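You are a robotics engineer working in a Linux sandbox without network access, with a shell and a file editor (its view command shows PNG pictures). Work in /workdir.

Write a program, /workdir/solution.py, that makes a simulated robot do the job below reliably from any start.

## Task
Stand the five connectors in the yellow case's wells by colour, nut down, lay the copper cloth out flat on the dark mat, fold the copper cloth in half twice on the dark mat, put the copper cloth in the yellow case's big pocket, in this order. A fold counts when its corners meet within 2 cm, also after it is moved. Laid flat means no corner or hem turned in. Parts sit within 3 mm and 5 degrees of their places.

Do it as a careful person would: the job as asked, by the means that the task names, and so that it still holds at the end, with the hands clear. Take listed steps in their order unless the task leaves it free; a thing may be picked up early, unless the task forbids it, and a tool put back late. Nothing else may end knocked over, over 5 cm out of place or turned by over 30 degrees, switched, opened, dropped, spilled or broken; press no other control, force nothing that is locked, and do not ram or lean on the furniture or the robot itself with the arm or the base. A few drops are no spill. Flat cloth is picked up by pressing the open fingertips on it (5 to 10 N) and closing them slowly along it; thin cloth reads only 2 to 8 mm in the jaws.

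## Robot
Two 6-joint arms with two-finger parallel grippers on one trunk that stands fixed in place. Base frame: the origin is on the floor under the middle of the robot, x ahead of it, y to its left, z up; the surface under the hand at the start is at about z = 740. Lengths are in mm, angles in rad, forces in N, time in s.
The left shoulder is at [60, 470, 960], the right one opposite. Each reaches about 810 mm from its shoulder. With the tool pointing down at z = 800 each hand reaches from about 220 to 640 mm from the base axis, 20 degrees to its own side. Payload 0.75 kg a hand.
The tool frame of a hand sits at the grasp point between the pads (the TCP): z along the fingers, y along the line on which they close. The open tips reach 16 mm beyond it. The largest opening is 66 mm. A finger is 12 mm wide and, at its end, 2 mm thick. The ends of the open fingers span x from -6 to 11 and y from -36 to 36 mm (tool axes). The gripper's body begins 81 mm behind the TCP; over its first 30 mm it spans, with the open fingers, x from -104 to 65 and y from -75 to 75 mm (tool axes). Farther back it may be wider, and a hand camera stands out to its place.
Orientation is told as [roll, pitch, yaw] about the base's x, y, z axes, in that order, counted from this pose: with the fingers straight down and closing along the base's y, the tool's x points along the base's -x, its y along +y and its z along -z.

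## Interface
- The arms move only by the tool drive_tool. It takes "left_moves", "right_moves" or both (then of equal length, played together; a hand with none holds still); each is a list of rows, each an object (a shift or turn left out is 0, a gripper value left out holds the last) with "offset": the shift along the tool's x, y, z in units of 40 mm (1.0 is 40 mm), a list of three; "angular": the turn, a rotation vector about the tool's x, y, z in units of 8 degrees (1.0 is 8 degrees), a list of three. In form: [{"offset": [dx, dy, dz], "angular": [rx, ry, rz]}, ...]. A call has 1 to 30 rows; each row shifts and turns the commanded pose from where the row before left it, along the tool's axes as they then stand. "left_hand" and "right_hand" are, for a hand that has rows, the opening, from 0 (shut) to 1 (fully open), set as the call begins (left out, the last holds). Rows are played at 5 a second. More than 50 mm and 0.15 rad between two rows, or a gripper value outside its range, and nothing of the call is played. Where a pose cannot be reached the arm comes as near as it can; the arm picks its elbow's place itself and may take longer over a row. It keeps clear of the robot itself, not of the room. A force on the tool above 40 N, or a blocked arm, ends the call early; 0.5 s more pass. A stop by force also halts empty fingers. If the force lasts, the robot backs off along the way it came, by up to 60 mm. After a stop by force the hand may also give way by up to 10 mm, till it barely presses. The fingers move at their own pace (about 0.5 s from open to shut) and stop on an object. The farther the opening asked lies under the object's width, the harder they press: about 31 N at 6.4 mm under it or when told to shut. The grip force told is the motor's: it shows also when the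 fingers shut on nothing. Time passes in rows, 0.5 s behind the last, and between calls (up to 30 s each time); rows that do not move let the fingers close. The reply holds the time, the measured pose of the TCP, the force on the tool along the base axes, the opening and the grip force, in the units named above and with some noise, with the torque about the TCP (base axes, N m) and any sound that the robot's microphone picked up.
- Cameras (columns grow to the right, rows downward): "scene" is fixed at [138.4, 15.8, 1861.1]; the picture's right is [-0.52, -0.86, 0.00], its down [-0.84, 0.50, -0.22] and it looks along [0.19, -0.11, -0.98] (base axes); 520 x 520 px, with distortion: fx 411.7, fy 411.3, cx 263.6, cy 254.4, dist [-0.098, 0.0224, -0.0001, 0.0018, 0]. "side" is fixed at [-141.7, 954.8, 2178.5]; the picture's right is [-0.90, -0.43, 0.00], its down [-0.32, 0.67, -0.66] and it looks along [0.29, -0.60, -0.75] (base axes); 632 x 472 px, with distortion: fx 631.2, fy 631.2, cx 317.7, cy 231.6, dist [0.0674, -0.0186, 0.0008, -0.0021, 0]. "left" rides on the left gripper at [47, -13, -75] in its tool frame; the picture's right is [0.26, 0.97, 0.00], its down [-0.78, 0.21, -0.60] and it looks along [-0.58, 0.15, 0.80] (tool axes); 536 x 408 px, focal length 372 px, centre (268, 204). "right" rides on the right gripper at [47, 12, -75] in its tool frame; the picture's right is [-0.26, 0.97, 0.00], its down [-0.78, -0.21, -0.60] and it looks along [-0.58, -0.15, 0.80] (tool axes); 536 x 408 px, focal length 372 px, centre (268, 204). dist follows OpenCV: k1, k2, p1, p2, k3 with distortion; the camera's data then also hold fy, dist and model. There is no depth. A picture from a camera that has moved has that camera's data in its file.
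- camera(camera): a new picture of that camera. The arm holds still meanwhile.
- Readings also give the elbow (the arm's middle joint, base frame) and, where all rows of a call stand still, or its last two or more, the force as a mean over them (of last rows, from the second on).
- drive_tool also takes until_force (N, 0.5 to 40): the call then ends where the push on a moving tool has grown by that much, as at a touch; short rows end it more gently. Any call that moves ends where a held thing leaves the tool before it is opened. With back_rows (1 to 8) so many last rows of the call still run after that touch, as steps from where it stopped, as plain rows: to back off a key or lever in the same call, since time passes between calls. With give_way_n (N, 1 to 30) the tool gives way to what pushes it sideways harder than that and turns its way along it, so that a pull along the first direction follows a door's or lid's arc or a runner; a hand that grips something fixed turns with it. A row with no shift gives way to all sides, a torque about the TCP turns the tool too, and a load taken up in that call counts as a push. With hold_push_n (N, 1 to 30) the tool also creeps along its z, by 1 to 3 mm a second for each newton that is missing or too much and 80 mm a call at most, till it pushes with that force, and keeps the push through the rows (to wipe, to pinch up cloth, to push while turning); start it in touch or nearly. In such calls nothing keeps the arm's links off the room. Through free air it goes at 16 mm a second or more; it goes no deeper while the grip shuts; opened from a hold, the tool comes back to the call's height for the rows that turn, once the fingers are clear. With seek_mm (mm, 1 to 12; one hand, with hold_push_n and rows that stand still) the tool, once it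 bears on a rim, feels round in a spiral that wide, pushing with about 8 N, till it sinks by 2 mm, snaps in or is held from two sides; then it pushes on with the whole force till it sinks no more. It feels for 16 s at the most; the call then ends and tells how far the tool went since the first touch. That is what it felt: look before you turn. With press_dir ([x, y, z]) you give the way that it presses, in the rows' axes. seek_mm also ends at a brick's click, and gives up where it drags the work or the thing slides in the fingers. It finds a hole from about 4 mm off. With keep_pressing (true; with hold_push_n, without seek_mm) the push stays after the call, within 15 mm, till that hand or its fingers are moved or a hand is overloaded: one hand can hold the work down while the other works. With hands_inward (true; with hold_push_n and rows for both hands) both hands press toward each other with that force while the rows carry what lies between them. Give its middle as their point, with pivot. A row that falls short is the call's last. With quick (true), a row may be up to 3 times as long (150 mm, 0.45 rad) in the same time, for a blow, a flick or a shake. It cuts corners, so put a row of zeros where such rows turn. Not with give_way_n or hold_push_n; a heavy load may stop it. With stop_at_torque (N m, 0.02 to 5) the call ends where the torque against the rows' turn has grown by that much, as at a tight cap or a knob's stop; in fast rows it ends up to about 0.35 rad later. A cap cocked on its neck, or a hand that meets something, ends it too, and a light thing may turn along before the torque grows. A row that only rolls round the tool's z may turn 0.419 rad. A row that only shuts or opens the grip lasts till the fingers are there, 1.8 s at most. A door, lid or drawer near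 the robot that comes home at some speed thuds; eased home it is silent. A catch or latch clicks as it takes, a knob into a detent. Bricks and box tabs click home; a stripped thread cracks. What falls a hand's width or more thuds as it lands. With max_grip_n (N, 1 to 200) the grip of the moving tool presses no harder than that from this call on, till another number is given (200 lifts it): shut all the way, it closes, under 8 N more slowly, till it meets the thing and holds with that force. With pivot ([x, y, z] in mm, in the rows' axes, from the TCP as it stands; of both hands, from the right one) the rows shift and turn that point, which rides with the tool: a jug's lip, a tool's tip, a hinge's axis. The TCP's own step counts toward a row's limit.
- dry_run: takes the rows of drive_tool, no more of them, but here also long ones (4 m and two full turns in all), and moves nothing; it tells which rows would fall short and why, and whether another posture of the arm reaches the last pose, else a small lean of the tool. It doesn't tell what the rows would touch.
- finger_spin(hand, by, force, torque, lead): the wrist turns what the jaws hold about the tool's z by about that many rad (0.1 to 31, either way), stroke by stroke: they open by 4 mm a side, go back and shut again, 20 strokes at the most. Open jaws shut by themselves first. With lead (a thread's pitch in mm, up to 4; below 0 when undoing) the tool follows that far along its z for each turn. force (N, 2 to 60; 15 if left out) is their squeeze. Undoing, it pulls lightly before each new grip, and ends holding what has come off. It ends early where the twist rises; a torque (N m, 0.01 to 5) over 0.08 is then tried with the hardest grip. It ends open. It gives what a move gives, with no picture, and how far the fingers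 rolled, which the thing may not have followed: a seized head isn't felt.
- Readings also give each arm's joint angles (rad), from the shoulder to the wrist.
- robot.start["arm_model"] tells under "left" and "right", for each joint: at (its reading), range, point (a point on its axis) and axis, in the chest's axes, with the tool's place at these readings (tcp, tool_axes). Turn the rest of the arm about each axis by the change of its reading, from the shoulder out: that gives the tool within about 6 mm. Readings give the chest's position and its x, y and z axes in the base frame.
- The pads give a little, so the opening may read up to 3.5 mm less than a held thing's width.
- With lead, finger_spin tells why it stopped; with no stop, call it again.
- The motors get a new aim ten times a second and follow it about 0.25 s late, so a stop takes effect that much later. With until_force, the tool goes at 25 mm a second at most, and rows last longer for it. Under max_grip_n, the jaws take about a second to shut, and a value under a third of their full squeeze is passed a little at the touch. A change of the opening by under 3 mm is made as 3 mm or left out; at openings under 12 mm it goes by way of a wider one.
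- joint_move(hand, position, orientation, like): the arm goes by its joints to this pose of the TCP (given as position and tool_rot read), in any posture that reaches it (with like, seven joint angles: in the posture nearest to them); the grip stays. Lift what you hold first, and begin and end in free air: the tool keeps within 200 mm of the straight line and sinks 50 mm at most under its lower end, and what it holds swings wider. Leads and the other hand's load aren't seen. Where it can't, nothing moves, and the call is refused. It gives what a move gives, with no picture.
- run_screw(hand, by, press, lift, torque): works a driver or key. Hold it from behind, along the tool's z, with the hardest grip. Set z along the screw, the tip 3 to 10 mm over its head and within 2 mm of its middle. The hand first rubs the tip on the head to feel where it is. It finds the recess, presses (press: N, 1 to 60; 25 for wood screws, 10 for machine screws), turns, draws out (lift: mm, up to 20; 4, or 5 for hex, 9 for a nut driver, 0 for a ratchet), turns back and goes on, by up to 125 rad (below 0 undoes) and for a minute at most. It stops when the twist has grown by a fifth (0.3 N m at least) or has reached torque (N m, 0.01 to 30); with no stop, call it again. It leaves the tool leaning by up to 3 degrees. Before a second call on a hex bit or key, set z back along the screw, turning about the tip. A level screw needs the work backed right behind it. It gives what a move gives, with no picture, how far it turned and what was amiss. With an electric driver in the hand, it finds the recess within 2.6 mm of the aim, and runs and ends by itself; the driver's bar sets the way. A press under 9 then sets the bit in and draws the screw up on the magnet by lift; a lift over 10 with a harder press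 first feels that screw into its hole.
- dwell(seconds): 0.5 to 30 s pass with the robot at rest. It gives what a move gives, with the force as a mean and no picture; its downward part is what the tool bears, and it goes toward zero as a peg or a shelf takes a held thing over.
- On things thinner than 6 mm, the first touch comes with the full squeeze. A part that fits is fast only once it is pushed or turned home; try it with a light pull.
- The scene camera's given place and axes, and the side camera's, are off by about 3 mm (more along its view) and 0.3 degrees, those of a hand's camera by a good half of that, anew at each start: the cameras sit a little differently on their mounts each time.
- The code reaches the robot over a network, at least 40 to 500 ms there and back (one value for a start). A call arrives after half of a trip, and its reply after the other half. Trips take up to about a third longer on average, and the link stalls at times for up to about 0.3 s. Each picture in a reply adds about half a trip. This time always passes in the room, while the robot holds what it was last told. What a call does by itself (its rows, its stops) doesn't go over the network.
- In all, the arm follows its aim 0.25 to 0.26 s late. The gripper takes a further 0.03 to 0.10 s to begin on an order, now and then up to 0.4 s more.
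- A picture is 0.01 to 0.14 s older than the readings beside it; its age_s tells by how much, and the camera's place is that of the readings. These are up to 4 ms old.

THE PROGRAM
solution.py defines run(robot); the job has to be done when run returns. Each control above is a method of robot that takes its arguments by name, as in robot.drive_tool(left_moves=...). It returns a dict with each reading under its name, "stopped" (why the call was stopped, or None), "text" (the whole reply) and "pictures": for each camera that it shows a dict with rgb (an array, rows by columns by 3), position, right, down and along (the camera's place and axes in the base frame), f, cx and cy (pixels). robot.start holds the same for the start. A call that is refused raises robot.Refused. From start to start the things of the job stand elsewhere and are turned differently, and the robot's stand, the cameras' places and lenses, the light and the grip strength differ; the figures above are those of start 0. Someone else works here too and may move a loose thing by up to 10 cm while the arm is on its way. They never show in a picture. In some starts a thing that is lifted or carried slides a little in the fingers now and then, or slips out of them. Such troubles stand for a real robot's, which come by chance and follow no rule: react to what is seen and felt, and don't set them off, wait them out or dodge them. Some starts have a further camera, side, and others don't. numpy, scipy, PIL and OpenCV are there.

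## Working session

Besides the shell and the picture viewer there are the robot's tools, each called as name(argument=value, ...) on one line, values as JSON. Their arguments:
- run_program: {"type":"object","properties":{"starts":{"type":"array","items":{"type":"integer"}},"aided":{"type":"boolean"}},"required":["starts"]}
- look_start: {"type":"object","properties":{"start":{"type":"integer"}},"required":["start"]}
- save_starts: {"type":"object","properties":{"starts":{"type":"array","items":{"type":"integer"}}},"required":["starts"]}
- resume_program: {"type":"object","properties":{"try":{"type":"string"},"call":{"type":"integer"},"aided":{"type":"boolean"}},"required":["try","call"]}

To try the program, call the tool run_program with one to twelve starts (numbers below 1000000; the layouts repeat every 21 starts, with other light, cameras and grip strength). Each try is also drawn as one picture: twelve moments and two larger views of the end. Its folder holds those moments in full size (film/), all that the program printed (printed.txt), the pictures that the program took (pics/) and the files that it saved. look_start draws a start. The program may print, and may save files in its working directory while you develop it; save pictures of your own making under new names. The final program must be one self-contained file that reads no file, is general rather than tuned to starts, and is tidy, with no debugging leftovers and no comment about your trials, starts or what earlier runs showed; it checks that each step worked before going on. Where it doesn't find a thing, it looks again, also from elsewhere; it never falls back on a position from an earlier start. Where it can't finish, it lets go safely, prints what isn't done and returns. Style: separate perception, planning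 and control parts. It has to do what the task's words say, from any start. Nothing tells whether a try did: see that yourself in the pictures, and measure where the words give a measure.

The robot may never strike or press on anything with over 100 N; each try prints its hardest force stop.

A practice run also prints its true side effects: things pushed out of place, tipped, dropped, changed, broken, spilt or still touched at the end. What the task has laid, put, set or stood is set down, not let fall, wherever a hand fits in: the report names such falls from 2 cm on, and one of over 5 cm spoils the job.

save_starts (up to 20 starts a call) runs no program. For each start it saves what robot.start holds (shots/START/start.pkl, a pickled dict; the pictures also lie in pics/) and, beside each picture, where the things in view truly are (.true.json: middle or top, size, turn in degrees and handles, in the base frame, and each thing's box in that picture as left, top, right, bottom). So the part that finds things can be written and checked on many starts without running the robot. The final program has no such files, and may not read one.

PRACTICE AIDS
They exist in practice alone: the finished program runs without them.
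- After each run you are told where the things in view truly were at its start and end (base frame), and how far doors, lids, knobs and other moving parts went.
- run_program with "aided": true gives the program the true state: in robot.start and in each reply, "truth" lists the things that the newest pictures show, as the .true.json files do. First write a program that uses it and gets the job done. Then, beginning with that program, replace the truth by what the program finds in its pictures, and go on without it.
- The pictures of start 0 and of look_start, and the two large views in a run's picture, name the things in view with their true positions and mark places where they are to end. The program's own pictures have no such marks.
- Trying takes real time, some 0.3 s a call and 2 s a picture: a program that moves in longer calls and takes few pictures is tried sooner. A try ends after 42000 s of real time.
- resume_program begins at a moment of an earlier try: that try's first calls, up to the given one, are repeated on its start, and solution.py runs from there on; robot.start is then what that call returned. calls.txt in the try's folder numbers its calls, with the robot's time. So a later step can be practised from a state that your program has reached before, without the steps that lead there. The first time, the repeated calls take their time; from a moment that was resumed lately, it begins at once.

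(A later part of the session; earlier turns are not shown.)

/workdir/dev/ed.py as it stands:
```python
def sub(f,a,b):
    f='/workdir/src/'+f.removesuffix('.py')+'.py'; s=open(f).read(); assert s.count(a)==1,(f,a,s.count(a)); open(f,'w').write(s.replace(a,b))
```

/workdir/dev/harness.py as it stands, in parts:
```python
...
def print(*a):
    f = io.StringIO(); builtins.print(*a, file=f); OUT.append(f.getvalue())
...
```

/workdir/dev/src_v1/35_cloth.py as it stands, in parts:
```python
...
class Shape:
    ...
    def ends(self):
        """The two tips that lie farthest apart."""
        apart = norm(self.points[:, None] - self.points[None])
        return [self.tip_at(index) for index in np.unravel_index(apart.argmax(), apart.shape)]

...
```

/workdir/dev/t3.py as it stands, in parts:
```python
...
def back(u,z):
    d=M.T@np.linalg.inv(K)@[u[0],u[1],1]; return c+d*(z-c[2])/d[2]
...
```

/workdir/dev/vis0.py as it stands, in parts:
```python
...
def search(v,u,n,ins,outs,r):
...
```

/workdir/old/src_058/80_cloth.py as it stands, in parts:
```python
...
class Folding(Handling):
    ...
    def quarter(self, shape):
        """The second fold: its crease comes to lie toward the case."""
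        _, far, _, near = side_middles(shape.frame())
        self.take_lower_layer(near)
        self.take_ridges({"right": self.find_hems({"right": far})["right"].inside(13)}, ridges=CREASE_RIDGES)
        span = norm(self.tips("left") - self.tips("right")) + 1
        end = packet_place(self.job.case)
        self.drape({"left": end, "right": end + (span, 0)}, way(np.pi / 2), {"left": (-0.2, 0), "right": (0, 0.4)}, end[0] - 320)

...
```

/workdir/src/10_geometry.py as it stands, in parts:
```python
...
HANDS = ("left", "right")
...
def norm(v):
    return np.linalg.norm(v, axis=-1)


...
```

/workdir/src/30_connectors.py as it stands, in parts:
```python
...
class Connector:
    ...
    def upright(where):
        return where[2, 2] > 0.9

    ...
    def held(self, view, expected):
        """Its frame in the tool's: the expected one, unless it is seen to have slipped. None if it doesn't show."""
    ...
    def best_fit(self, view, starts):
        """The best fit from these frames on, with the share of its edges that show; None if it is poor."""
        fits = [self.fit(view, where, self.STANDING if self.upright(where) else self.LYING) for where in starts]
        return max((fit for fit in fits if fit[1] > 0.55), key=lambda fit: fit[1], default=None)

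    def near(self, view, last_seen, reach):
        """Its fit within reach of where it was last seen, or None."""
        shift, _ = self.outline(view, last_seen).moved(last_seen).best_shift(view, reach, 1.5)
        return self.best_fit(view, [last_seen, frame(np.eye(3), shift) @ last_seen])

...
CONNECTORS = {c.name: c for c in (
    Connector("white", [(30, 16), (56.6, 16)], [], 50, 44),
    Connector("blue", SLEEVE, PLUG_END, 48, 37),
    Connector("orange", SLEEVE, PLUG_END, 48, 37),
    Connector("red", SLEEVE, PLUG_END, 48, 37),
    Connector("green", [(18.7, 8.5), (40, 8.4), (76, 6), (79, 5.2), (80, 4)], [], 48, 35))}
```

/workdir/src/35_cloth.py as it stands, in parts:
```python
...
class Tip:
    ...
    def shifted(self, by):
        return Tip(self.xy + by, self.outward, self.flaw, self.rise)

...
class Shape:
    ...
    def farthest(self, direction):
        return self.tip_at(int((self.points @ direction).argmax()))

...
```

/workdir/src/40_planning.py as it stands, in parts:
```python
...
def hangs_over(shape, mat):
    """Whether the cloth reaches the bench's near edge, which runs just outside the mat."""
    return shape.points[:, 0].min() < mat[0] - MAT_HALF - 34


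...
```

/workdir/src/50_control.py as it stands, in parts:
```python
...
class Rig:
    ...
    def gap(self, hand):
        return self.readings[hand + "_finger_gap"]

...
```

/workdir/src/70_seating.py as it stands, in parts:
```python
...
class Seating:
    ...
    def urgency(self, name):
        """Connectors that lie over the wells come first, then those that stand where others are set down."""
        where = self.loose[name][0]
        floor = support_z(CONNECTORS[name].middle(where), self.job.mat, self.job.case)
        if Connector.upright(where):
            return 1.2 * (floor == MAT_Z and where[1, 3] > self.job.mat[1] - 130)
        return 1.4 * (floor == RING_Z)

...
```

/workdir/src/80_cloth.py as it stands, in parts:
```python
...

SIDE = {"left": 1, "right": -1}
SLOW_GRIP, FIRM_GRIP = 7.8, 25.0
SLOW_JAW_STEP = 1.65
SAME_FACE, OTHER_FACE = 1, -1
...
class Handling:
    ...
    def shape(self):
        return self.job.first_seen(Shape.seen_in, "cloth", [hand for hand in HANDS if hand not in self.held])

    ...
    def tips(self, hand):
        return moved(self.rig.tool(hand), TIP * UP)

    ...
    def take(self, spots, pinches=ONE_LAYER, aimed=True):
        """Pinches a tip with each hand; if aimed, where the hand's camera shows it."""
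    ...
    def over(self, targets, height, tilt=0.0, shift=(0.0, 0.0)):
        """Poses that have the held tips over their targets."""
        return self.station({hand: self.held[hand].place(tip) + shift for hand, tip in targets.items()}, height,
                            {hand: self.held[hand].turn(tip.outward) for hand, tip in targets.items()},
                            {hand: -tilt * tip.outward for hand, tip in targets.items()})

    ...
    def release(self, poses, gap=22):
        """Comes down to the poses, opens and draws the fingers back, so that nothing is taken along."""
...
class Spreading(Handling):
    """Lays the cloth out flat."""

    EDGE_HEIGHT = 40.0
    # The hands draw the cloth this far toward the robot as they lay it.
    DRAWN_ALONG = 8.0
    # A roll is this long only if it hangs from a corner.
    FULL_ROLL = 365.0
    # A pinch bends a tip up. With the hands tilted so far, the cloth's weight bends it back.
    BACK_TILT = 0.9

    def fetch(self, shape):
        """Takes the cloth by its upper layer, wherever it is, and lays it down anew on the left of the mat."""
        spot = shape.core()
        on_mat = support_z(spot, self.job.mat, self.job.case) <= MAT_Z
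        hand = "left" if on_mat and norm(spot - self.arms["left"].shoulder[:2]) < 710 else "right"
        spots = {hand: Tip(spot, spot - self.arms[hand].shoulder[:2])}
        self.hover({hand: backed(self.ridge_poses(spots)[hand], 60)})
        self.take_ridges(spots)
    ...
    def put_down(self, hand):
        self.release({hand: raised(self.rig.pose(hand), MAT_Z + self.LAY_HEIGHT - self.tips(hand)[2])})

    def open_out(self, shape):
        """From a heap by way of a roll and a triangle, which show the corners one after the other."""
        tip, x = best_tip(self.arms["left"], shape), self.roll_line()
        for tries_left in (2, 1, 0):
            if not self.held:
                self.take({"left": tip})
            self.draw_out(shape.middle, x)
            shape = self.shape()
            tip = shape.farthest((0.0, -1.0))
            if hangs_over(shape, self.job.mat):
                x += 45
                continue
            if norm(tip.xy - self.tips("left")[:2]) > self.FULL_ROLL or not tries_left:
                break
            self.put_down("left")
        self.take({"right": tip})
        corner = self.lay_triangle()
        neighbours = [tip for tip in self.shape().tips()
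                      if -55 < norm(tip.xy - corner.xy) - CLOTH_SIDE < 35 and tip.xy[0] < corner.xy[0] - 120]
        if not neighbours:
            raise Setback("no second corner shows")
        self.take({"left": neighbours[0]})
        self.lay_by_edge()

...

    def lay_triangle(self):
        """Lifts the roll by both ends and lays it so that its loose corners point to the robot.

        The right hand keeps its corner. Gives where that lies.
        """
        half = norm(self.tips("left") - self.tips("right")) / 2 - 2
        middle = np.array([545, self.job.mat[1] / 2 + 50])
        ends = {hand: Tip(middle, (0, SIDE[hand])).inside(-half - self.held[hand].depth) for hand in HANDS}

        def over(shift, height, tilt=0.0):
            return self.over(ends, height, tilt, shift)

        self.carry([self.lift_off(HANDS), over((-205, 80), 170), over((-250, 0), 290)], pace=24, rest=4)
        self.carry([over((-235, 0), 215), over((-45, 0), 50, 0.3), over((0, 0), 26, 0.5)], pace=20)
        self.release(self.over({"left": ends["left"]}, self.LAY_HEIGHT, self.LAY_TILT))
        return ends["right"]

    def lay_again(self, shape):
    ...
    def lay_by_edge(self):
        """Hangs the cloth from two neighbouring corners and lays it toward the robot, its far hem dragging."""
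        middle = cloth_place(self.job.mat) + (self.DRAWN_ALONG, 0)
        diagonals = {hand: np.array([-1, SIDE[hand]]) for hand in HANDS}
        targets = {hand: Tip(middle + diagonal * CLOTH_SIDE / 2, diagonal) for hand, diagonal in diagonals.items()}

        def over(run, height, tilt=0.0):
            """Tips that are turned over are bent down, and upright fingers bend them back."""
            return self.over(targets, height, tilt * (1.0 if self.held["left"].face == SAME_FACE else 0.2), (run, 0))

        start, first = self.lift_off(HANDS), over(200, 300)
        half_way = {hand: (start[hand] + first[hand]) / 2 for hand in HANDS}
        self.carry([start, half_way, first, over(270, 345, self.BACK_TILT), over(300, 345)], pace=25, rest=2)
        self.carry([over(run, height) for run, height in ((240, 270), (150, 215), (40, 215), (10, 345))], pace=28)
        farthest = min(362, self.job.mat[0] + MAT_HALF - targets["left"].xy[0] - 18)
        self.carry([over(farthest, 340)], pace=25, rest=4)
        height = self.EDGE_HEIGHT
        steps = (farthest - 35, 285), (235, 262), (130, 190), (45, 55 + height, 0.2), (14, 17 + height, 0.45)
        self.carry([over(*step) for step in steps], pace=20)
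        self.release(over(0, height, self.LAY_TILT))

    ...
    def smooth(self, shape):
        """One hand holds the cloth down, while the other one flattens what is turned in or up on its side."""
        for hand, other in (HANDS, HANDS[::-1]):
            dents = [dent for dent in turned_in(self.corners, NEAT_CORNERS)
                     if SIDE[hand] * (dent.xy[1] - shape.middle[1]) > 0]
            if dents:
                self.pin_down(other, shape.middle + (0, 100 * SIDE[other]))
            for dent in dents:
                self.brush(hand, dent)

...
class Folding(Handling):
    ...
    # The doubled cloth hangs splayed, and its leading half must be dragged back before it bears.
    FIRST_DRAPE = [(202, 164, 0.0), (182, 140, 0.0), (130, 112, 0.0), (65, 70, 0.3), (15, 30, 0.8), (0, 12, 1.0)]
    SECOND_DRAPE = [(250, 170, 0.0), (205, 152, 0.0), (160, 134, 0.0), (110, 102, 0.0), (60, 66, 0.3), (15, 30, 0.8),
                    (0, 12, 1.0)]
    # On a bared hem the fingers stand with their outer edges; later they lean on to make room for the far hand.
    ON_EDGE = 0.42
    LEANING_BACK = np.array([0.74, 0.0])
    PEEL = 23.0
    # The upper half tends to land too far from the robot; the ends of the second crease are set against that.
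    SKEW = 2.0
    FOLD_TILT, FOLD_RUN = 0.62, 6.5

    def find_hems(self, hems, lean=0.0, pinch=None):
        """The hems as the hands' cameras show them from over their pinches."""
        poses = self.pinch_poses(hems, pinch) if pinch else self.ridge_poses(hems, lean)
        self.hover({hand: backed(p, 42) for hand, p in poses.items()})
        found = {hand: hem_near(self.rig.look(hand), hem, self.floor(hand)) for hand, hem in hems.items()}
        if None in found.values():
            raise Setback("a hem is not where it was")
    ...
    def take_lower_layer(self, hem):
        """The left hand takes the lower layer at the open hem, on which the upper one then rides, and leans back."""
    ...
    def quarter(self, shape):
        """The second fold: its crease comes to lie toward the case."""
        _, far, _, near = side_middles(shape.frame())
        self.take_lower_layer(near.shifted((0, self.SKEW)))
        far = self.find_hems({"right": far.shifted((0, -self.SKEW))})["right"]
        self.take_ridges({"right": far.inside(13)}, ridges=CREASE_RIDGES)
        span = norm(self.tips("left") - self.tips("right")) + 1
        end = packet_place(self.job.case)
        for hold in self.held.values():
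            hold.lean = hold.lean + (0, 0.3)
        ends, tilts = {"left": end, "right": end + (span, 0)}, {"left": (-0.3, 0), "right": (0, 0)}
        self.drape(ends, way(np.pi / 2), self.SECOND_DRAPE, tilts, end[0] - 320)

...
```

```bash
cd /workdir; cat src/50_control.py; cd dev; python3 t105.py 2>&1 | tail -40; python3 t106.py 2>&1 | tail -30
```

```text
# ======================================================================================
# Control: the robot's calls, in true poses
# ======================================================================================

OUT_OF_REACH = "out of reach"


class Rig:
    """Moves the hands and takes pictures, with the arms' errors taken out."""

    MAX_ROWS = 30

    def __init__(self, robot):
        self.robot = robot
        self.readings = {key: value for key, value in robot.start.items() if key != "pictures"}
        chest = np.array(self.readings["chest position"])
        self.arms = {hand: Arm(self.readings["arm_model"][hand], chest) for hand in HANDS}
        self.aims = {hand: self.read_frame(hand) for hand in HANDS}
        self.fixed_cameras = [camera for camera in ("scene", "side") if camera in robot.start.get("pictures", {})]
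        self.tones = {}
        self.scene_twist = np.zeros(6)

    def call(self, control, **arguments):
        try:
            reply = getattr(self.robot, control)(**arguments)
        except self.robot.Refused as refusal:
            raise Setback(f"a call was refused: {refusal}") from refusal
        self.readings.update({key: value for key, value in reply.items() if key != "pictures"})
        return reply

    def joints(self, hand):
        return np.array(self.readings[hand + "_joint angles"])[Arm.JOINTS]

    def read_frame(self, hand):
        rotation = Rotation.from_euler("xyz", self.readings[hand + "_tool_rot"]).as_matrix()
        return frame(rotation @ FINGERS_DOWN, self.readings[hand + "_position"])

    def tool(self, hand):
        return self.arms[hand].correction(self.joints(hand)) @ self.read_frame(hand)

    def pose(self, hand):
        tool = self.tool(hand)
        return pose_of(tool, self.arms[hand].bearing(tool[:3, 3]) - self.joints(hand)[5] * self.arms[hand].roll_sign)

    def lag(self, hand):
        """The twist from where the hand was told to be to where it is."""
        return twist_of(np.linalg.inv(self.aims[hand]) @ self.read_frame(hand))

    def gap(self, hand):
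        return self.readings[hand + "_finger_gap"]

    def look(self, camera):
        view = View(self.call("camera", camera=camera)["pictures"][camera], self.tones.get(camera))
        if camera in HANDS:
            view.joints, view.tool, view.gap = self.joints(camera), self.tool(camera), self.gap(camera)
            view.frame = self.arms[camera].true_camera(view.joints, view.read_frame)
        elif camera == "scene":
            view.frame = view.read_frame @ twist(self.scene_twist)
        return view

    def rows(self, hand, poses, start, longest=1.0):
        """Rows that lead from the read frame start through the true poses."""
        arm, q, rows = self.arms[hand], self.joints(hand), []
        for p in poses:
            solved = arm.joints_for(p, 0.0)
            q = q if solved is None else solved
            goal = np.linalg.inv(arm.correction(q)) @ frame_of(p)
            step = np.linalg.inv(start) @ goal
            shift, rotvec = step[:3, 3], rotvec_of(step[:3, :3])
            shift = shift * min(1.0, longest * 49 / max(norm(shift), 1e-9))
            rotvec = rotvec * min(1.0, longest * 0.148 / max(norm(rotvec), 1e-9))
            rows.append(np.r_[rotvec, shift])
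            start = start @ twist(rows[-1])
        return rows

    @staticmethod
    def moves(rows):
        return {hand + "_moves": [{"offset": (s[3:] / 40).tolist(), "angular": (s[:3] / (8 * DEG)).tolist()}
                                  for s in steps] for hand, steps in rows.items()}

    def drive(self, rows, gaps=None, **options):
        """Plays rows (hand: list of twists in the tool's axes). Gives why it stopped, or None."""
        count = len(next(iter(rows.values())))
        for first in range(0, count, self.MAX_ROWS):
            part = {hand: steps[first:first + self.MAX_ROWS] for hand, steps in rows.items()}
            arguments = self.moves(part)
            if first == 0:
                arguments.update({hand + "_hand": float(gap / FULL_GAP) for hand, gap in (gaps or {}).items()})
            reply = self.call("drive_tool", **arguments, **options)
            stopped = reply["stopped"] or (OUT_OF_REACH if OUT_OF_REACH in reply["text"] else None)
            for hand, steps in part.items():
                for step in steps:
                    self.aims[hand] = self.aims[hand] @ twist(step)
                if stopped or norm(self.lag(hand)[3:]) > 45:
                    self.aims[hand] = self.read_frame(hand)
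                elif "hold_push_n" in options:
                    self.aims[hand] = self.aims[hand] @ frame(np.eye(3), self.lag(hand)[5] * UP)
            if stopped:
                return stopped
        return None

    def glide(self, paths, pace=35.0, gaps=None, rest=0, heed=0.2, **options):
        """Leads the hands through their poses (hand: list of poses), pace mm a row.

        heed: the share of the joints' present lag that the way makes up for.
        """
        paths = {hand: [self.pose(hand), *path] for hand, path in paths.items()}
        legs = {hand: list(zip(path, path[1:])) for hand, path in paths.items()}
        poses = {hand: [] for hand in paths}
        for leg in zip(*legs.values()):
            count = max(max(norm(b[:3] - a[:3]) / pace, norm(b[3:] - a[3:]) / min(0.125, pace / 150))
                        for a, b in leg)
            count = max(1, int(np.ceil(count - 0.2)))
            for hand, (a, b) in zip(paths, leg):
                poses[hand] += [a + (b - a) * (k + 1) / count for k in range(count)]
        for hand in paths:
            self.aims[hand] = self.aims[hand] @ twist(heed * self.lag(hand))
        rows = {hand: self.rows(hand, poses[hand], self.aims[hand]) + [np.zeros(6)] * rest
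                for hand in paths}
        return self.drive(rows, gaps, **options)

    def settle(self, goals, **options):
        """A short step to the goals (hand: pose) that makes up for the joints' present lag."""
        stopped = self.glide({hand: [goal] for hand, goal in goals.items()}, pace=5, heed=0.75, **options)
        if stopped and stopped != OUT_OF_REACH:
            raise Setback("the way is blocked")

    def descend(self, goals, heights, offset=raised, **options):
        """Comes down on the goals step by step. The joints keep turning one way, so their lag is steady."""
        for height in heights:
            self.settle({hand: offset(goal, height) for hand, goal in goals.items()}, **options)

    def slide(self, hand, start, finish, push):
        """Moves the pressing hand from one pose to the other, and makes up for what friction holds back."""
        for _ in range(3):
            frames = [frame_of(p) for p in np.linspace(start, finish, int(norm(finish[:2] - start[:2]) / 10) + 2)]
            self.drive({hand: steps_through(frames)}, hold_push_n=push)
            start = np.r_[self.pose(hand)[:2], finish[2:]]
            if norm(finish[:2] - start[:2]) < 3:
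                break

    def still(self, hands, count, gaps=None, **options):
        return self.drive({hand: [np.zeros(6)] * count for hand in hands}, gaps, **options)
061 100 KNL n1 g2 gap 2.3 7.2 L  -4  -4 R  -4  -1 ang  0.0 liftdx   0 liftdy   1 | hang dx   6 end dx  12 (low  12 top  12) dy   6 max 18
061 101 KNL n1 g2 gap 3.5 2.2 L  -4  -8 R  -2   0 ang  0.7 liftdx  -5 liftdy  -0 | hang dx  20 end dx   7 (low   6 top   8) dy   8 max 18
061 102 KNL n1 g3 gap 0.0 10.4 L  -8 -10 R  -2  -2 ang -2.6 liftdx  -2 liftdy   8 | hang dx -28 end dx -40 (low -45 top -34) dy  15 max 47
061 103 KNL n1 g2 gap 2.3 8.6 L -14 -20 R  -6  -6 ang -5.6 liftdx  -6 liftdy   6 | hang dx -18 end dx -24 (low -29 top -18) dy   4 max 30
061 104 KNR n1 g3 gap 0.0 9.6 L  -2  -6 R  -3  -3 ang  0.4 liftdx  -6 liftdy  -4 | hang dx  10 end dx   2 (low   5 top  -2) dy   6 max 34
061 105 KNL n1 g2 gap 2.4 7.8 L  -6 -10 R  -5  -2 ang -0.4 liftdx  -4 liftdy   2 | hang dx  22 end dx  16 (low  17 top  14) dy   2 max 25
061 106 KNR n1 g2 gap 1.9 9.1 L   6   4 R  -5  -6 ang  3.5 liftdx  -6 liftdy -10 | hang dx  21 end dx  18 (low  18 top  17) dy -12 max 24
061 107 KNL n1 g2 gap 3.7 2.7 L  -4  -8 R  -2  -6 ang -0.5 liftdx  -8 liftdy  -4 | hang dx  -3 end dx -14 (low -13 top -15) dy   4 max 18
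061  96 KNL n1 g2 gap 3.7 2.0 L  -5  -7 R  -4  -2 ang -0.2 liftdx  -8 liftdy  -4 | hang dx  32 end dx  26 (low  21 top  32) dy  10 max 37
061  97 KNL n1 g2 gap 2.1 6.3 L  -2  -2 R  -4   2 ang -0.4 liftdx  -4 liftdy  -4 | hang dx  14 end dx  13 (low  10 top  16) dy   6 max 18
061  98 KNL n1 g2 gap 3.1 2.2 L  -9  -9 R  -6  -4 ang -0.2 liftdx  -7 liftdy   3 | hang dx  -1 end dx  -4 (low  -9 top   2) dy   3 max 19
061  99 KNL n1 g2 gap 2.8 1.8 L  -5  -9 R  -5  -4 ang  0.5 liftdx  -8 liftdy  -4 | hang dx  18 end dx   8 (low   8 top   9) dy  18 max 20
062 108 KNR n1 g3 gap 9.0 7.8 L   3  -8 R   2  -2 ang  0.7 liftdx   1 liftdy   1 | hang dx  -3 end dx  -9 (low -42 top  24) dy  67 max 144
062 109 KNL n1 g3 gap 3.5 5.4 L  -7  -9 R   2   3 ang -3.9 liftdx  -2 liftdy   4 | hang dx  12 end dx   6 (low  -7 top  20) dy  22 max 27
062 110 KNL n1 g2 gap 4.2 7.4 L  -6  -8 R   1   3 ang -0.7 liftdx  -6 liftdy  -0 | hang dx  28 end dx   6 (low   4 top   8) dy   3 max 13
062 111 KNR n1 g2 gap 3.1 8.5 L   0  -3 R   1   0 ang  0.7 liftdx  -6 liftdy  -4 | hang dx   1 end dx   0 (low  -2 top   3) dy   5 max 15
062 112 KNL n1 g2 gap 3.6 5.9 L  -2  -6 R  -1   2 ang  0.0 liftdx  -8 liftdy  -3 | hang dx  20 end dx  18 (low  13 top  24) dy  12 max 28
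062 113 KNR n1 g2 gap 4.0 2.0 L  10   6 R   0  -4 ang  2.7 liftdx  -3 liftdy -11 | hang dx  -8 end dx   0 (low  14 top -13) dy -12 max 33
062 114 KNR n1 g2 gap 1.9 6.5 L   2  -0 R   2   0 ang  1.5 liftdx  -9 liftdy  -4 | hang dx  -4 end dx   4 (low  -4 top  11) dy  -5 max 23
062 115 KNR n1 g2 gap 2.6 7.0 L  -0  -4 R   1  -1 ang  0.0 liftdx  -4 liftdy  -8 | hang dx   9 end dx   9 (low   4 top  14) dy  -6 max 24
062 116 KNL n2 g3 gap 2.1 7.7 L -10 -12 R   0   2 ang -0.7 liftdx  -0 liftdy   0 | hang dx  10 end dx   8 (low   7 top   8) dy   8 max 19
062 118 KNR n1 g2 gap 6.7 9.2 L   2   0 R   3  -2 ang  1.2 liftdx  -7 liftdy  -6 | hang dx   4 end dx   7 (low   8 top   6) dy   1 max 17
062 119 KNR n1 g2 gap 2.7 2.0 L   4   2 R   2   3 ang  2.4 liftdx -11 liftdy  -6 | hang dx  -1 end dx  -0 (low   1 top  -2) dy  -6 max 21
064 120 KNR n1 g2 gap 3.1 9.1 L  -8 -12 R  -2  -1 ang  0.9 liftdx -10 liftdy  -1 | hang dx   4 end dx   8 (low   8 top   8) dy   4 max 15
064 128 KNR n1 g2 gap 2.2 7.6 L   0  -4 R   2  -0 ang  0.9 liftdx -12 liftdy  -7 | hang dx  -8 end dx  -2 (low  -5 top   0) dy   3 max 12
064 130 KNL n1 g2 gap 2.6 8.3 L  -0  -8 R   0   1 ang -0.4 liftdx -12 liftdy  -1 | hang dx   2 end dx  26 (low  14 top  37) dy   2 max 46
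070 145 KNR n1 g2 gap 2.9 9.3 L  -0  -2 R  -2  -2 ang -1.1 liftdx   1 liftdy  -0 | hang dx  -6 end dx   0 (low  -3 top   3) dy   2 max 17
070 146 KNL n1 g2 gap 3.6 9.0 L  -1  -3 R  -2  -2 ang  0.2 liftdx  -0 liftdy  -1 | hang dx  -8 end dx -15 (low -14 top -16) dy   4 max 23
070 147 KNL n1 g2 gap 1.8 7.0 L   2  -3 R  -4   4 ang -0.9 liftdx  -2 liftdy   4 | hang dx  16 end dx  11 (low   9 top  13) dy  18 max 25
070 148 KNR n2 g3 gap 2.5 9.0 L   4   4 R  -0  -4 ang -0.7 liftdx  -5 liftdy  -4 | hang dx -24 end dx -22 (low -10 top -33) dy   2 max 52
070 150 KNL n1 g2 gap 3.1 8.1 L   4   0 R  -2  -0 ang -0.4 liftdx -10 liftdy  -6 | hang dx  12 end dx  22 (low  11 top  34) dy  51 max 53
070 153 KNL n1 g2 gap 3.1 8.7 L  -2  -4 R  -2   0 ang -1.4 liftdx  -7 liftdy  -5 | hang dx  38 end dx  22 (low  25 top  19) dy  13 max 58
070 154 KNR n1 g2 gap 2.5 3.5 L   4   0 R  -2  -2 ang  2.4 liftdx   2 liftdy  -4 | hang dx   2 end dx  24 (low  28 top  19) dy  -4 max 32
071 156 KNL n1 g2 gap 2.5 6.9 L  -2  -4 R  -2  -1 ang -0.9 liftdx  -4 liftdy   0 | hang dx -10 end dx -13 (low -19 top  -7) dy   0 max 26
071 158 KNR n1 g2 gap 3.6 7.5 L  -2  -4 R  -2  -2 ang  0.7 liftdx  -4 liftdy  -2 | hang dx  11 end dx   4 (low  12 top  -4) dy   5 max 32
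071 159 KNL n1 g2 gap 3.2 5.6 L  -2  -5 R   0   0 ang  0.4 liftdx  -6 liftdy  -2 | hang dx  12 end dx   8 (low   4 top  11) dy   7 max 22
071 162 KNR n1 g2 gap 2.6 7.8 L   8   2 R   0  -2 ang  0.2 liftdx  -1 liftdy  -6 | hang dx   0 end dx   1 (low  -2 top   4) dy   1 max 12
071 164 KNL n1 g2 gap 2.2 6.2 L  -4  -6 R  -0   0 ang -0.9 liftdx  -4 liftdy  -1 | hang dx  -2 end dx -14 (low -13 top -15) dy   1 max 23
071 165 KNL n1 g2 gap 2.7 7.5 L  -8  -6 R   0   6 ang  0.5 liftdx  -6 liftdy   0 | hang dx   7 end dx   3 (low  -9 top  15) dy   1 max 24
071 167 KNL n1 g2 gap 2.2 2.4 L   0  -2 R  -1  -4 ang  0.7 liftdx  -7 liftdy  -2 | hang dx -21 end dx -18 (low -17 top -18) dy  -1 max 22
070 151   [g1.8] D(KK z30 y377 len369) [g0.0] [g2.4] S L 0.918/0.89 KNR
070 152   [g0.0] [g1.2] D(nn z-2 y313 len351) [g1.9] D(nn z33 y383 len416) [g0.0] [g1.7] S L 0.992/0.95 KNL
070 152 G [g1.7] D(nn z44 y382 len433) [g1.7] S L 1.005/0.95 KNL
070 153   [g0.0] [g1.4] D(nn z-2 y327 len377) [g0.0] [g1.9] S L 1.016/0.98 KNL
070 154   [g2.3] D(nn z43 y376 len375) D(nn z38 y364 len362) [g2.1] S L 0.928/0.89 KNL
070 155   [g2.0] D(nn z-1 y345 len378) [g0.0] [g1.8] S L 0.483/0.48 KNL
070 155   [g0.8] [g1.2] D(nn z31 y372 len470) [g0.0] [g1.6] S L 1.039/0.99 KNL
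071 156   [g1.7] D(nn z37 y380 len396) [g2.0] S L 0.982/0.94 KNL
071 156 G [g2.0] D(KK z35 y381 len407) [g2.0] S L 0.993/0.95 KNR
071 157   [g1.7] D(nn z36 y381 len448) [g0.0] [g1.4] ! stopped in row 4 (right hand)
071 157   [g10.4] D(nn z2 y246 len223) [g2.2] D(nn z31 y380 len218) [g0.0] [g6.7] D(Kn z-2 y357 len221) ! the cloth is out of reach
071 157 G [g0.0] [g2.5] D(nn z53 y379 len408) [g1.7] S L 0.991/0.95 KNL
071 158   [g1.6] D(nn z42 y382 len427) [g1.6] S L 1.005/0.97 KNL
071 159   [g1.6] D(nn z31 y380 len444) [g1.6] S L 1.005/0.96 KNL
071 159 G [g1.6] D(nn z6 y307 len353) [g1.2] D(nn z50 y385 len423) D(nn z47 y386 len422) [g0.0] [g1.8] S L 1.020/0.99 KNL
071 160   [g1.7] D(nn z45 y382 len424) [g1.7] S L 1.020/0.97 KNL
071 160 G [g6.3] D(nn z1 y372 len383) [g1.7] S L 1.006/0.98 KNL
071 161   [g2.0] D(nn z42 y381 len416) [g1.6] S ! no second corner shows
071 161   [g6.8] D(Kn z13 y365 len251) [g2.0] D(nn z29 y384 len381) [g2.9] S L 0.747/0.73 KNL
071 162   [g1.9] D(nn z43 y375 len440) [g2.2] S L 0.983/0.95 KNL
071 162 G [g1.9] D(KK z30 y377 len433) [g1.9] S L 1.023/0.98 KNR
071 163   [g0.0] [g0.0] [g3.1] D(nn z51 y378 len293) D(nn z52 y376 len313) [g5.8] D(nn z37 y383 len387) [g3.4] S L 0.983/0.95 KNL
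071 163   [g6.2] ! stopped in row 4 (left hand):
071 163   [g4.1] D(nn z58 y379 len405) [g1.9] S L 1.017/0.98 KNL
071 164   [g1.8] D(nn z41 y379 len448) [g1.8] S L 1.028/0.99 KNL
071 164 G [g2.5] D(KK z31 y382 len416) [g2.2] S L 1.037/0.99 KNR
071 165   [g1.8] D(nn z-2 y375 len398) [g1.8] S L 1.031/0.99 KNL
071 166   [g1.9] D(nn z-2 y357 len369) [g1.6] S L 1.031/1.0 KNL
071 166 G [g1.9] D(nn z53 y381 len419) [g1.1] S ! the cloth has left the finger
071 167   [g1.8] D(nn z29 y379 len406) [g0.0] [g0.0] [g2.9] S L 0.846/0.81 KNL
```

```bash
cd /workdir; ls old; grep -n "HANDS *=" src/*; grep -n "HANDS.index" src/*; grep -n "def lay_by_edge" -A22 old/src_065/80_cloth.py 2>/dev/null; awk 'length>120{print FILENAME": "FNR": "$0}' src/*; grep -v 'text:' runs/071_start157/log.txt | grep -B12 -A3 'stopped'; grep -v 'text:' runs/071_start163/log.txt | grep -B12 -A3 'stopped'
```

```text
src_051
src_055
src_056
src_057
src_058
src_059
src_061
src_062
src_064
src_065
src_071
src/10_geometry.py:20:HANDS = ("left", "right")
src/80_cloth.py:98:        return z + self.job.touch[HANDS.index(hand)]
src/80_cloth.py:215:            self.job.touch[HANDS.index(hand)] += 0.3 * np.clip(height, -3, 3)
src/80_cloth.py:422:        other = HANDS[1 - HANDS.index(hand)]
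365:    def lay_by_edge(self):
366-        """Hangs the cloth from two neighbouring corners and lays it toward the robot, its far hem dragging."""
367-        middle = cloth_place(self.job.mat) + (self.DRAWN_ALONG, 0)
368-        diagonals = {hand: np.array([-1, SIDE[hand]]) for hand in HANDS}
369-        targets = {hand: Tip(middle + diagonal * CLOTH_SIDE / 2, diagonal) for hand, diagonal in diagonals.items()}
370-
371-        def over(run, height, tilt=0.0):
372-            return self.over(targets, height, tilt, (run, 0))
373-
374-        start, first = self.lift_off(HANDS), over(200, 300)
375-        half_way = {hand: (start[hand] + first[hand]) / 2 for hand in HANDS}
376-        self.carry([start, half_way, first, over(300, 345)], pace=25, rest=2)
377-        self.carry([over(run, height) for run, height in ((240, 270), (150, 215), (40, 215), (10, 345))], pace=28)
378-        farthest = min(362, self.job.mat[0] + MAT_HALF - targets["left"].xy[0] - 18)
379-        self.carry([over(farthest, 340)], pace=25, rest=4)
380-        height = self.EDGE_HEIGHT
381-        steps = (farthest - 35, 285), (235, 262), (130, 190), (45, 55 + height, 0.2), (14, 17 + height, 0.45)
382-        self.carry([over(*step) for step in steps], pace=20)
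383-        self.release(over(0, height, self.LAY_TILT))
384-
385-    def look_at_corners(self, shape):
386-        """Finds the open cloth's corners, anticlockwise from the near right; their flaw is how blunt they look.
387-
src/30_connectors.py: 188:         return self.best_fit(view, [where for where in starts if not self.upright(where) or norm(where[:3, 3] - well) > 30])
src/70_seating.py: 322:             connector = CONNECTORS[min(waiting, key=lambda name: failures[name] - self.urgency(name), default=missing[0])]
   [56] gaps [1.7] at ['[414,188,-1][1,1]'] [[514,366,754],[463,298,741],[417,189,746],[511,326,747]]
   took {l:Tip([389,174],-156,f5)}
[56] DRAW_OUT t=90 [456,270] 340
[60] SHAPE 0.421/0.44 true [[208,-44,743],[365,78,761],[345,381,779],[431,86,743]]
   located r[-3,-3] rise 4
   [72] touch 38 r miss[-1,-1,3] at[206,-31] yaw 149 lean 29
   [75] gaps [0.0] at ['[217,-15,4][-25,16]'] [[210,-35,754],[365,79,760],[343,383,777],[431,87,743]]
   located r[-2,2] rise 0
   [89] touch 46 r miss[-1,-1,2] at[207,-24] yaw 149 lean 29
   [92] gaps [1.4] at ['[220,-2,4][-24,16]'] [[215,-11,752],[365,79,759],[343,383,776],[431,88,743]]
   took {r:Tip([205,-41],-121,f20)}
[92] LAY_TRIANGLE t=144
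  [93] stopped: stopped in row 4 (right hand): the held thing left the tool; the commanded pose is now the measured one
   [93] SETBACK stopped in row 4 (right hand): the held thing left the tool; the commanded pose is now the measured one
  146 s: stopped in row 4 (right hand): the held thing left the tool; the commanded pose is now the measured one
[97] SHAPE 0.300/0.31 true [[206,-35,745],[378,79,748],[402,-77,750],[434,95,743]]
  160 s: open_out: the cloth covers 30% of its size
[97] OPEN_OUT t=159 
[177] LAY_AGAIN t=278 
   located l[0,-1] rise 0 r[3,-12] rise 0
   [193] touch 38 l miss[0,-2,0] at[304,83] yaw -130 lean 2 r miss[-1,-1,1] at[306,-215] yaw -33 lean 2
   [196] gaps [2.2, 0.0] at ['[317,71,2][1,-1]', '[316,-200,1][0,1]'] [[621,103,748],[591,-203,743],[295,-214,743],[316,69,762]]
   located r[-8,8] rise 5
   [210] touch 46 r miss[1,1,-1] at[302,-202] yaw -33 lean 2
   [213] gaps [1.2] at ['[312,-188,1][0,1]'] [[621,103,748],[591,-203,743],[317,-186,751],[317,68,762]]
   took {l:Tip([295,93],140,f3) r:Tip([292,-216],-122,f9)}
   [213] FACE 1 2.2 1.2
[213] LAY_BY_EDGE t=317
   [216] SETBACK the cloth has left the fingers
  329 s: the cloth has left the fingers
  [217] stopped: stopped in row 23 (right hand): the held thing left the tool; the commanded pose is now the measured one
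[220] SHAPE 0.204/0.2 true [[430,-64,743],[351,-257,762],[429,-47,779],[394,-26,756]]
  341 s: open_out: the cloth covers 20% of its size
[220] OPEN_OUT t=341 
   located l[3,1] rise 0
   [234] touch 38 l miss[0,-2,4] at[304,-204] yaw -88 lean 43
   [237] gaps [6.2] at ['[312,-209,10][2,-43]'] [[427,-64,743],[356,-256,758],[348,-52,788],[391,-25,754]]
   took {l:Tip([291,-193],166,f10)}
[237] DRAW_OUT t=362 [381,-150] 369.68
  [238] stopped: stopped in row 4 (left hand): the held thing left the tool; the commanded pose is now the measured one
   [238] SETBACK stopped in row 4 (left hand): the held thing left the tool; the commanded pose is now the measured one
  364 s: stopped in row 4 (left hand): the held thing left the tool; the commanded pose is now the measured one
[241] SHAPE 0.247/0.24 true [[427,-64,743],[357,-256,758],[341,-44,787],[391,-25,754]]
  370 s: open_out: the cloth covers 25% of its size
[241] OPEN_OUT t=370 
```

```bash
cd /workdir/dev; cat > t108.py <<'E'
import glob,re,json,sys,numpy as np
rows=[]
for d in sorted(glob.glob('/workdir/runs/0[5-7]*_*')):
    try: L=[l for l in open(d+'/log.txt') if 'text:' not in l]
    except: continue
    if int(d.split('/')[-1][:3])<55: continue
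    hands=None; pend={}; step=None
    for l in L:
        m=re.match(r'\[\d+\] ([A-Z_]+) t=',l)
        if m: step=m[1]
        m=re.search(r'touch \d+ (.*)',l)
        if m: hands=re.findall(r'([lr]) miss',m[1])
        m=re.search(r'gaps (\[.*?\])',l)
        if m and hands and step in('OPEN_OUT','DRAW_OUT','LAY_TRIANGLE','LAY_AGAIN','TURN_OVER','LAY_BY_NEAR_EDGE'):
            for h,g in zip(hands,json.loads(m[1])):
                if g>.9: r=[g,0,d[-12:]]; rows.append(r); pend[h]=r
        if 'left the' in l and 'SETBACK' in l and pend and step in('DRAW_OUT','LAY_TRIANGLE','LAY_BY_EDGE'):
            min(pend.values(),key=lambda r:r[0])[1]=1; pend={}
        if re.match(r'\[\d+\] (HALVE|SMOOTH|OPEN_OUT|LAY_AGAIN|TURN_OVER|FETCH)',l): pend={}
g=np.array([r[:2] for r in rows])
for a,b in((.9,1.25),(1.25,1.45),(1.45,1.65),(1.65,1.85),(1.85,2.6),(2.6,5),(5,20)):
    s=(g[:,0]>a)&(g[:,0]<=b); print(a,b,s.sum(),g[s,1].sum())
E
python3 t108.py; sed -n 183,190p ../src/30_connectors.py; sed -n 310,335p ../src/70_seating.py
```

```text
0.9 1.25 13 5.0
1.25 1.45 48 3.0
1.45 1.65 174 1.0
1.65 1.85 278 3.0
1.85 2.6 517 7.0
2.6 5 87 0.0
5 20 39 1.0
                shift, share = self.outline(view, where).moved(where).best_shift(view, reach, 1.5)
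                tried[self.upright(where)].append((share, frame(np.eye(3), shift) @ where))
            for guesses in tried.values():
                starts += [where for share, where in sorted(guesses, key=lambda guess: -guess[0])[:3] if share > 0.35]
        well = at_height(placed(case, WELLS[self.name]), RING_Z)
        return self.best_fit(view, [where for where in starts if not self.upright(where) or norm(where[:3, 3] - well) > 30])

    def in_well(self, view, well):
        if Connector.upright(where):
            return 1.2 * (floor == MAT_Z and where[1, 3] > self.job.mat[1] - 130)
        return 1.4 * (floor == RING_Z)

    def run(self):
        """Gives the names of the connectors that could not be seated."""
        failures, searches = dict.fromkeys(CONNECTORS, 0), 0
        for _ in range(self.MOST_STEPS):
            missing = [name for name in CONNECTORS if name not in self.seated and failures[name] < 6]
            waiting = [name for name in missing if name in self.loose]
            if not missing or (not waiting and searches == 3):
                break
            connector = CONNECTORS[min(waiting, key=lambda name: failures[name] - self.urgency(name), default=missing[0])]
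            try:
                if waiting:
                    step = self.seat if connector.upright(self.loose[connector.name][0]) else self.stand_up
                    self.job.report(f"{step.__name__} {connector.name}")
                    step(connector)
                else:
                    searches += 1
                    self.look_round(0.65)
            except Setback as trouble:
                self.job.report(trouble)
                failures[connector.name] += 1
                self.recover(connector, failures[connector.name] % 2 == 0)
        return sorted(set(CONNECTORS) - self.seated)
```

```bash
cd /workdir/dev; cat > edit1.py <<'E'
from ed import sub
sub('30_connectors','''        return self.best_fit(view, [where for where in starts if not self.upright(where) or norm(where[:3, 3] - well) > 30])
''','''        loose = [where for where in starts if not self.upright(where) or norm(where[:3, 3] - well) > 30]
        return self.best_fit(view, loose)
''')
sub('70_seating','''            connector = CONNECTORS[min(waiting, key=lambda name: failures[name] - self.urgency(name), default=missing[0])]
''','''            waiting.sort(key=lambda name: failures[name] - self.urgency(name))
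            connector = CONNECTORS[(waiting or missing)[0]]
''')
sub('80_cloth','''SIDE = {"left": 1, "right": -1}
''','''SIDE = {"left": 1, "right": -1}
OTHER_HAND = {"left": "right", "right": "left"}
''')
sub('80_cloth','''    # A roll is this long only if it hangs from a corner.
    FULL_ROLL = 365.0
    # A pinch bends a tip up. With the hands tilted so far, the cloth's weight bends it back.
    BACK_TILT = 0.9
''','''    # A roll is this long only if its tail is a corner, and that long only if both its ends are.
    FULL_ROLL, CORNER_TO_CORNER = 365.0, 405.0
    THICKEST_TIP = 2.6
''')
sub('80_cloth','''            tip = shape.farthest((0.0, -1.0))
            if hangs_over(shape, self.job.mat):
                x += 45
                continue
            if norm(tip.xy - self.tips("left")[:2]) > self.FULL_ROLL or not tries_left:
                break
            self.put_down("left")
        self.take({"right": tip})
        corner = self.lay_triangle()
''','''            tip = shape.farthest((0.0, -1.0))
            length = norm(tip.xy - self.tips("left")[:2])
            if hangs_over(shape, self.job.mat):
                x += 45
                continue
            if length > self.FULL_ROLL or not tries_left:
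                break
            self.put_down("left")
        self.take({"right": tip})
        free = "right" if length > self.CORNER_TO_CORNER and self.rig.gap("left") < self.THICKEST_TIP else "left"
        corner = self.lay_triangle(free)
''')
sub('80_cloth','''        self.take({"left": neighbours[0]})
''','''        self.take({free: neighbours[0]})
''')
sub('80_cloth','''    def lay_triangle(self):
        """Lifts the roll by both ends and lays it so that its loose corners point to the robot.

        The right hand keeps its corner. Gives where that lies.
''','''    def lay_triangle(self, free):
        """Lifts the roll by both ends and lays it so that its loose corners point to the robot.

        One hand comes free, the other one keeps its corner. Gives where that lies.
''')
sub('80_cloth','''        self.release(self.over({"left": ends["left"]}, self.LAY_HEIGHT, self.LAY_TILT))
        return ends["right"]
''','''        self.release(self.over({free: ends[free]}, self.LAY_HEIGHT, self.LAY_TILT))
        return ends[OTHER_HAND[free]]
''')
sub('80_cloth','''            return self.over(targets, height, tilt * (1.0 if self.held["left"].face == SAME_FACE else 0.2), (run, 0))
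''','''            tilts = {hand: tilt if self.held[hand].face == SAME_FACE else 0.2 * tilt for hand in HANDS}
            return {hand: self.over(targets, height, tilts[hand], (run, 0))[hand] for hand in HANDS}
''')
sub('80_cloth','''first, over(270, 345, self.BACK_TILT), over(300, 345)]''','''first, over(300, 345)]''')
sub('80_cloth','''        for hand, other in (HANDS, HANDS[::-1]):
''','''        for hand, other in OTHER_HAND.items():
''')
sub('80_cloth','''        other = HANDS[1 - HANDS.index(hand)]
''','''        other = OTHER_HAND[hand]
''')
sub('80_cloth','''    # The upper half tends to land too far from the robot; the ends of the second crease are set against that.
    SKEW = 2.0
''','')
sub('80_cloth','''        self.take_lower_layer(near.shifted((0, self.SKEW)))
        far = self.find_hems({"right": far.shifted((0, -self.SKEW))})["right"]
''','''        self.take_lower_layer(near)
        far = self.find_hems({"right": far})["right"]
''')
E
PYTHONPATH=. python3 edit1.py; diff ../old/src_065/80_cloth.py ../src/80_cloth.py; grep -n "def reaching" -A22 ../src/10_geometry.py
```

```text
7a8
> OTHER_HAND = {"left": "right", "right": "left"}
277,278c278,280
<     # A roll is this long only if it hangs from a corner.
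<     FULL_ROLL = 365.0
---
>     # A roll is this long only if its tail is a corner, and that long only if both its ends are.
>     FULL_ROLL, CORNER_TO_CORNER = 365.0, 405.0
>     THICKEST_TIP = 2.6
311a314
>             length = norm(tip.xy - self.tips("left")[:2])
315c318
<             if norm(tip.xy - self.tips("left")[:2]) > self.FULL_ROLL or not tries_left:
---
>             if length > self.FULL_ROLL or not tries_left:
319c322,323
<         corner = self.lay_triangle()
---
>         free = "right" if length > self.CORNER_TO_CORNER and self.rig.gap("left") < self.THICKEST_TIP else "left"
>         corner = self.lay_triangle(free)
324c328
<         self.take({"left": neighbours[0]})
---
>         self.take({free: neighbours[0]})
341c345
<     def lay_triangle(self):
---
>     def lay_triangle(self, free):
344c348
<         The right hand keeps its corner. Gives where that lies.
---
>         One hand comes free, the other one keeps its corner. Gives where that lies.
355,356c359,360
<         self.release(self.over({"left": ends["left"]}, self.LAY_HEIGHT, self.LAY_TILT))
<         return ends["right"]
---
>         self.release(self.over({free: ends[free]}, self.LAY_HEIGHT, self.LAY_TILT))
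>         return ends[OTHER_HAND[free]]
360c364,374
<         spots = self.take(best_edge(self.arms, zip(corners, corners[1:] + corners[:1]), shape))
---
>         self.lay_by(best_edge(self.arms, zip(corners, corners[1:] + corners[:1]), shape), shape)
> 
>     def lay_by_near_edge(self, shape):
>         self.lay_by(share_out(self.arms, sorted(shape.corners(), key=lambda tip: tip.xy[0])[:2])[1], shape)
> 
>     def turn_over(self, shape):
>         """Lays the cloth by its far corners, which brings up what was turned under."""
>         self.lay_by(share_out(self.arms, sorted(shape.corners(), key=lambda tip: tip.xy[0])[2:])[1], shape)
> 
>     def lay_by(self, corners, shape):
>         spots = self.take(corners)
372c386,388
<             return self.over(targets, height, tilt, (run, 0))
---
>             """Tips that are turned over are bent down, and upright fingers bend them back."""
>             tilts = {hand: tilt if self.held[hand].face == SAME_FACE else 0.2 * tilt for hand in HANDS}
>             return {hand: self.over(targets, height, tilts[hand], (run, 0))[hand] for hand in HANDS}
399c415
<         for hand, other in (HANDS, HANDS[::-1]):
---
>         for hand, other in OTHER_HAND.items():
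409c425
<         other = HANDS[1 - HANDS.index(hand)]
---
>         other = OTHER_HAND[hand]
414c430
<         self.move([lifted, {hand: raised(pin, 50), other: waiting}], pace=40, gaps=dict.fromkeys(HANDS, 8))
---
>         self.move([lifted, {hand: raised(pin, 50), other: waiting}], pace=40, gaps={hand: 8, other: 0})
426c442
<         runs = np.linspace(-dent.flaw - 24, dent.flaw - 5, 4)
---
>         runs = np.linspace(-dent.flaw - 24, dent.flaw - 3, 4)
443,444c459,463
<     # The way down: how far the hands are short of their landing, their height, the share of their tilt.
<     DRAPE = [(202, 164, 0.0), (182, 140, 0.0), (130, 112, 0.0), (65, 70, 0.3), (15, 30, 0.8), (0, 12, 1.0)]
---
>     # The ways down: how far the hands are short of their landing, their height, the share of their tilt.
>     # The doubled cloth hangs splayed, and its leading half must be dragged back before it bears.
>     FIRST_DRAPE = [(202, 164, 0.0), (182, 140, 0.0), (130, 112, 0.0), (65, 70, 0.3), (15, 30, 0.8), (0, 12, 1.0)]
>     SECOND_DRAPE = [(250, 170, 0.0), (205, 152, 0.0), (160, 134, 0.0), (110, 102, 0.0), (60, 66, 0.3), (15, 30, 0.8),
>                     (0, 12, 1.0)]
448c467
<     PEEL = 18.0
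---
>     PEEL = 23.0
486c505
<     def drape(self, ends, trailing, tilts, aside=0.0):
---
>     def drape(self, ends, trailing, steps, tilts, aside=0.0):
495c514
<             shift = run * trailing + aside * np.clip((run - 130) / 70, 0, 1) * left_of(trailing)
---
>             shift = run * trailing + aside * np.clip((run - 130) / 100, 0, 1) * left_of(trailing)
498c517
<         hanging, *sinking, landed = (over(*step) for step in self.DRAPE)
---
>         hanging, *sinking, landed = (over(*step) for step in steps)
511c530
<         self.drape(ends, way(np.pi), dict.fromkeys(HANDS, (-0.3, 0)))
---
>         self.drape(ends, way(np.pi), self.FIRST_DRAPE, dict.fromkeys(HANDS, (-0.3, 0)))
521,522c540,543
<         ends, tilts = {"left": end, "right": end + (span, 0)}, {"left": (-0.3, 0.3), "right": (0, 0.28)}
<         self.drape(ends, way(np.pi / 2), tilts, end[0] - 320)
---
>         for hold in self.held.values():
>             hold.lean = hold.lean + (0, 0.3)
>         ends, tilts = {"left": end, "right": end + (span, 0)}, {"left": (-0.3, 0), "right": (0, 0)}
>         self.drape(ends, way(np.pi / 2), self.SECOND_DRAPE, tilts, end[0] - 320)
578c599
<         """Draws the packet's upper half along its fold toward the robot, over the corners of the lower one."""
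---
>         """Draws the packet's top corner, and the upper half with it, over the corners that show under it."""
586,587c607
<         shift = (np.clip(stack.offset[0] + 2, -30, -7), 0)
<         self.rig.slide("left", start, start + np.r_[shift, 0, 0, 0, 0], 3)
---
>         self.rig.slide("left", start, start + np.r_[top_shift(stack), 0, 0, 0, 0], 3)
261:    def reaching(self, xy, z, yaw, lean=(0.0, 0.0)):
262-        """A pose with the fingertips there, as near to that yaw and lean as the arm allows."""
263-        bearing = self.bearing(xy)
264-        for turn_share, lean_share in itertools.product((1.0, 0.8, 0.5, 0.0), np.linspace(1, 0, 13)):
265-            facing = bearing + turn_share * (yaw - bearing)
266-            for more in np.arange(0, 1.35, 0.03):
267-                leaning = lean_share * np.asarray(lean) + more * way(bearing)
268-                leaning[0] = min(leaning[0], most_lean_ahead(at_height(xy, z), facing))
269-                p = by_tips(pose(xy, z, facing, leaning))
270-                if self.takes(p):
271-                    return p
272-                if self.slack(p) > 60:
273-                    break
274-        raise Setback("a place is out of reach")
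```

```bash
cd /workdir/dev; cat > t109.py <<'E'
import glob,re,json,sys,numpy as np
rows=[]
for d in sorted(sum([glob.glob('/workdir/runs/%s_*'%r) for r in sys.argv[1:]],[])):
    try: L=[l for l in open(d+'/log.txt') if 'text:' not in l]
    except: continue
    step=None; o=None; seq=[]
    for l in L:
        m=re.match(r'\[\d+\] ([A-Z_]+) t=',l)
        if m:
            step=m[1]
            if step=='QUARTER':
                seq=[d[-12:-9]+'_'+d[-3:]+(' KNL' if o and o[3]%2 else ' KNR')]; rows.append(seq)
        m=re.search(r'order (.*)',l)
        if m: o=json.loads(m[1])
        m=re.search(r'MEET (\d+)',l)
        if m and step in('QUARTER','SQUARE_UP','DRAW_TOP','STOW'): seq.append(dict(QUARTER='F2',SQUARE_UP='FQ',DRAW_TOP='Dt',STOW='W')[step]+' '+m[1])
        m=re.search(r'STACK (\S+)',l)
        if m: seq.append('(e%.0f)'%float(m[1]))
for r in sorted(rows,key=lambda r:r[0][-3:]): print(*r)
E
python3 t109.py 061 062 064 070 071
```

```text
061_100 KNL F2 18
061_101 KNL F2 18
061_102 KNL F2 47
061_103 KNL F2 30
061_105 KNL F2 25
061_107 KNL F2 18
/06_t96 KNL F2 37
/06_t97 KNL F2 18
/06_t98 KNL F2 19
/06_t99 KNL F2 20
062_109 KNL F2 27 FQ 32 (e30) Dt 24 (e24) Dt 29 (e42)
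062_110 KNL F2 13 FQ 12 (e15) Dt 9 (e4) W 6 (e4)
062_112 KNL F2 28 FQ 26 (e26)
062_116 KNL F2 19 FQ 19 (e23) Dt 18 (e10) W 20 (e10)
064_130 KNL F2 46 FQ 37 (e36) Dt 18 (e16) Dt 18 (e18)
070_146 KNL F2 23 FQ 19 (e11) W 19 W 20 (e10)
070_147 KNL F2 25 FQ 20 (e18) Dt 19 (e4) W 19 (e20)
070_148 KNL F2 44
070_150 KNL F2 53 FQ 49 (e43) Dt 48 (e40) Dt 48 (e39) Dt 49 (e39)
070_153 KNL F2 58 FQ 48 (e27) Dt 43 (e8) W 26 W 28 (e29)
071_156 KNL F2 26 FQ 32 (e24) Dt 32 (e22) Dt 36 (e20) Dt 48 (e21)
071_159 KNL F2 22
071_164 KNL F2 23 FQ 27 (e23) Dt 20 (e16) Dt 22 (e10)
071_165 KNL F2 24 FQ 23 (e24) Dt 26 (e21) Dt 43
071_167 KNL F2 22 FQ 28 (e28) Dt 27 (e19)
061_104 KNR F2 34
061_106 KNR F2 24
062_108 KNR F2 144
062_111 KNR F2 15 FQ 29 (e29) Dt 41 (e20) Dt 58 (e17)
062_113 KNR F2 33 FQ 25 (e17) Dt 35 (e11) Dt 45 (e24)
062_114 KNR F2 23 FQ 37 (e38) Dt 27 (e29) Dt 39 (e23)
062_115 KNR F2 24 FQ 18 (e15)
062_118 KNR F2 17 FQ 14 (e7) W 9 (e4)
062_119 KNR F2 21 FQ 21 (e23) Dt 33 (e8)
064_120 KNR F2 15
064_128 KNR F2 12 FQ 8 (e6) W 9 (e6)
070_145 KNR F2 17 FQ 24 (e25) Dt 19 (e19)
070_148 KNR F2 52 FQ 56 (e58)
070_154 KNR F2 32 FQ 31 (e19) Dt 23 (e28)
071_158 KNR F2 32 FQ 22 (e7) W 15 (e10)
071_162 KNR F2 12
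```

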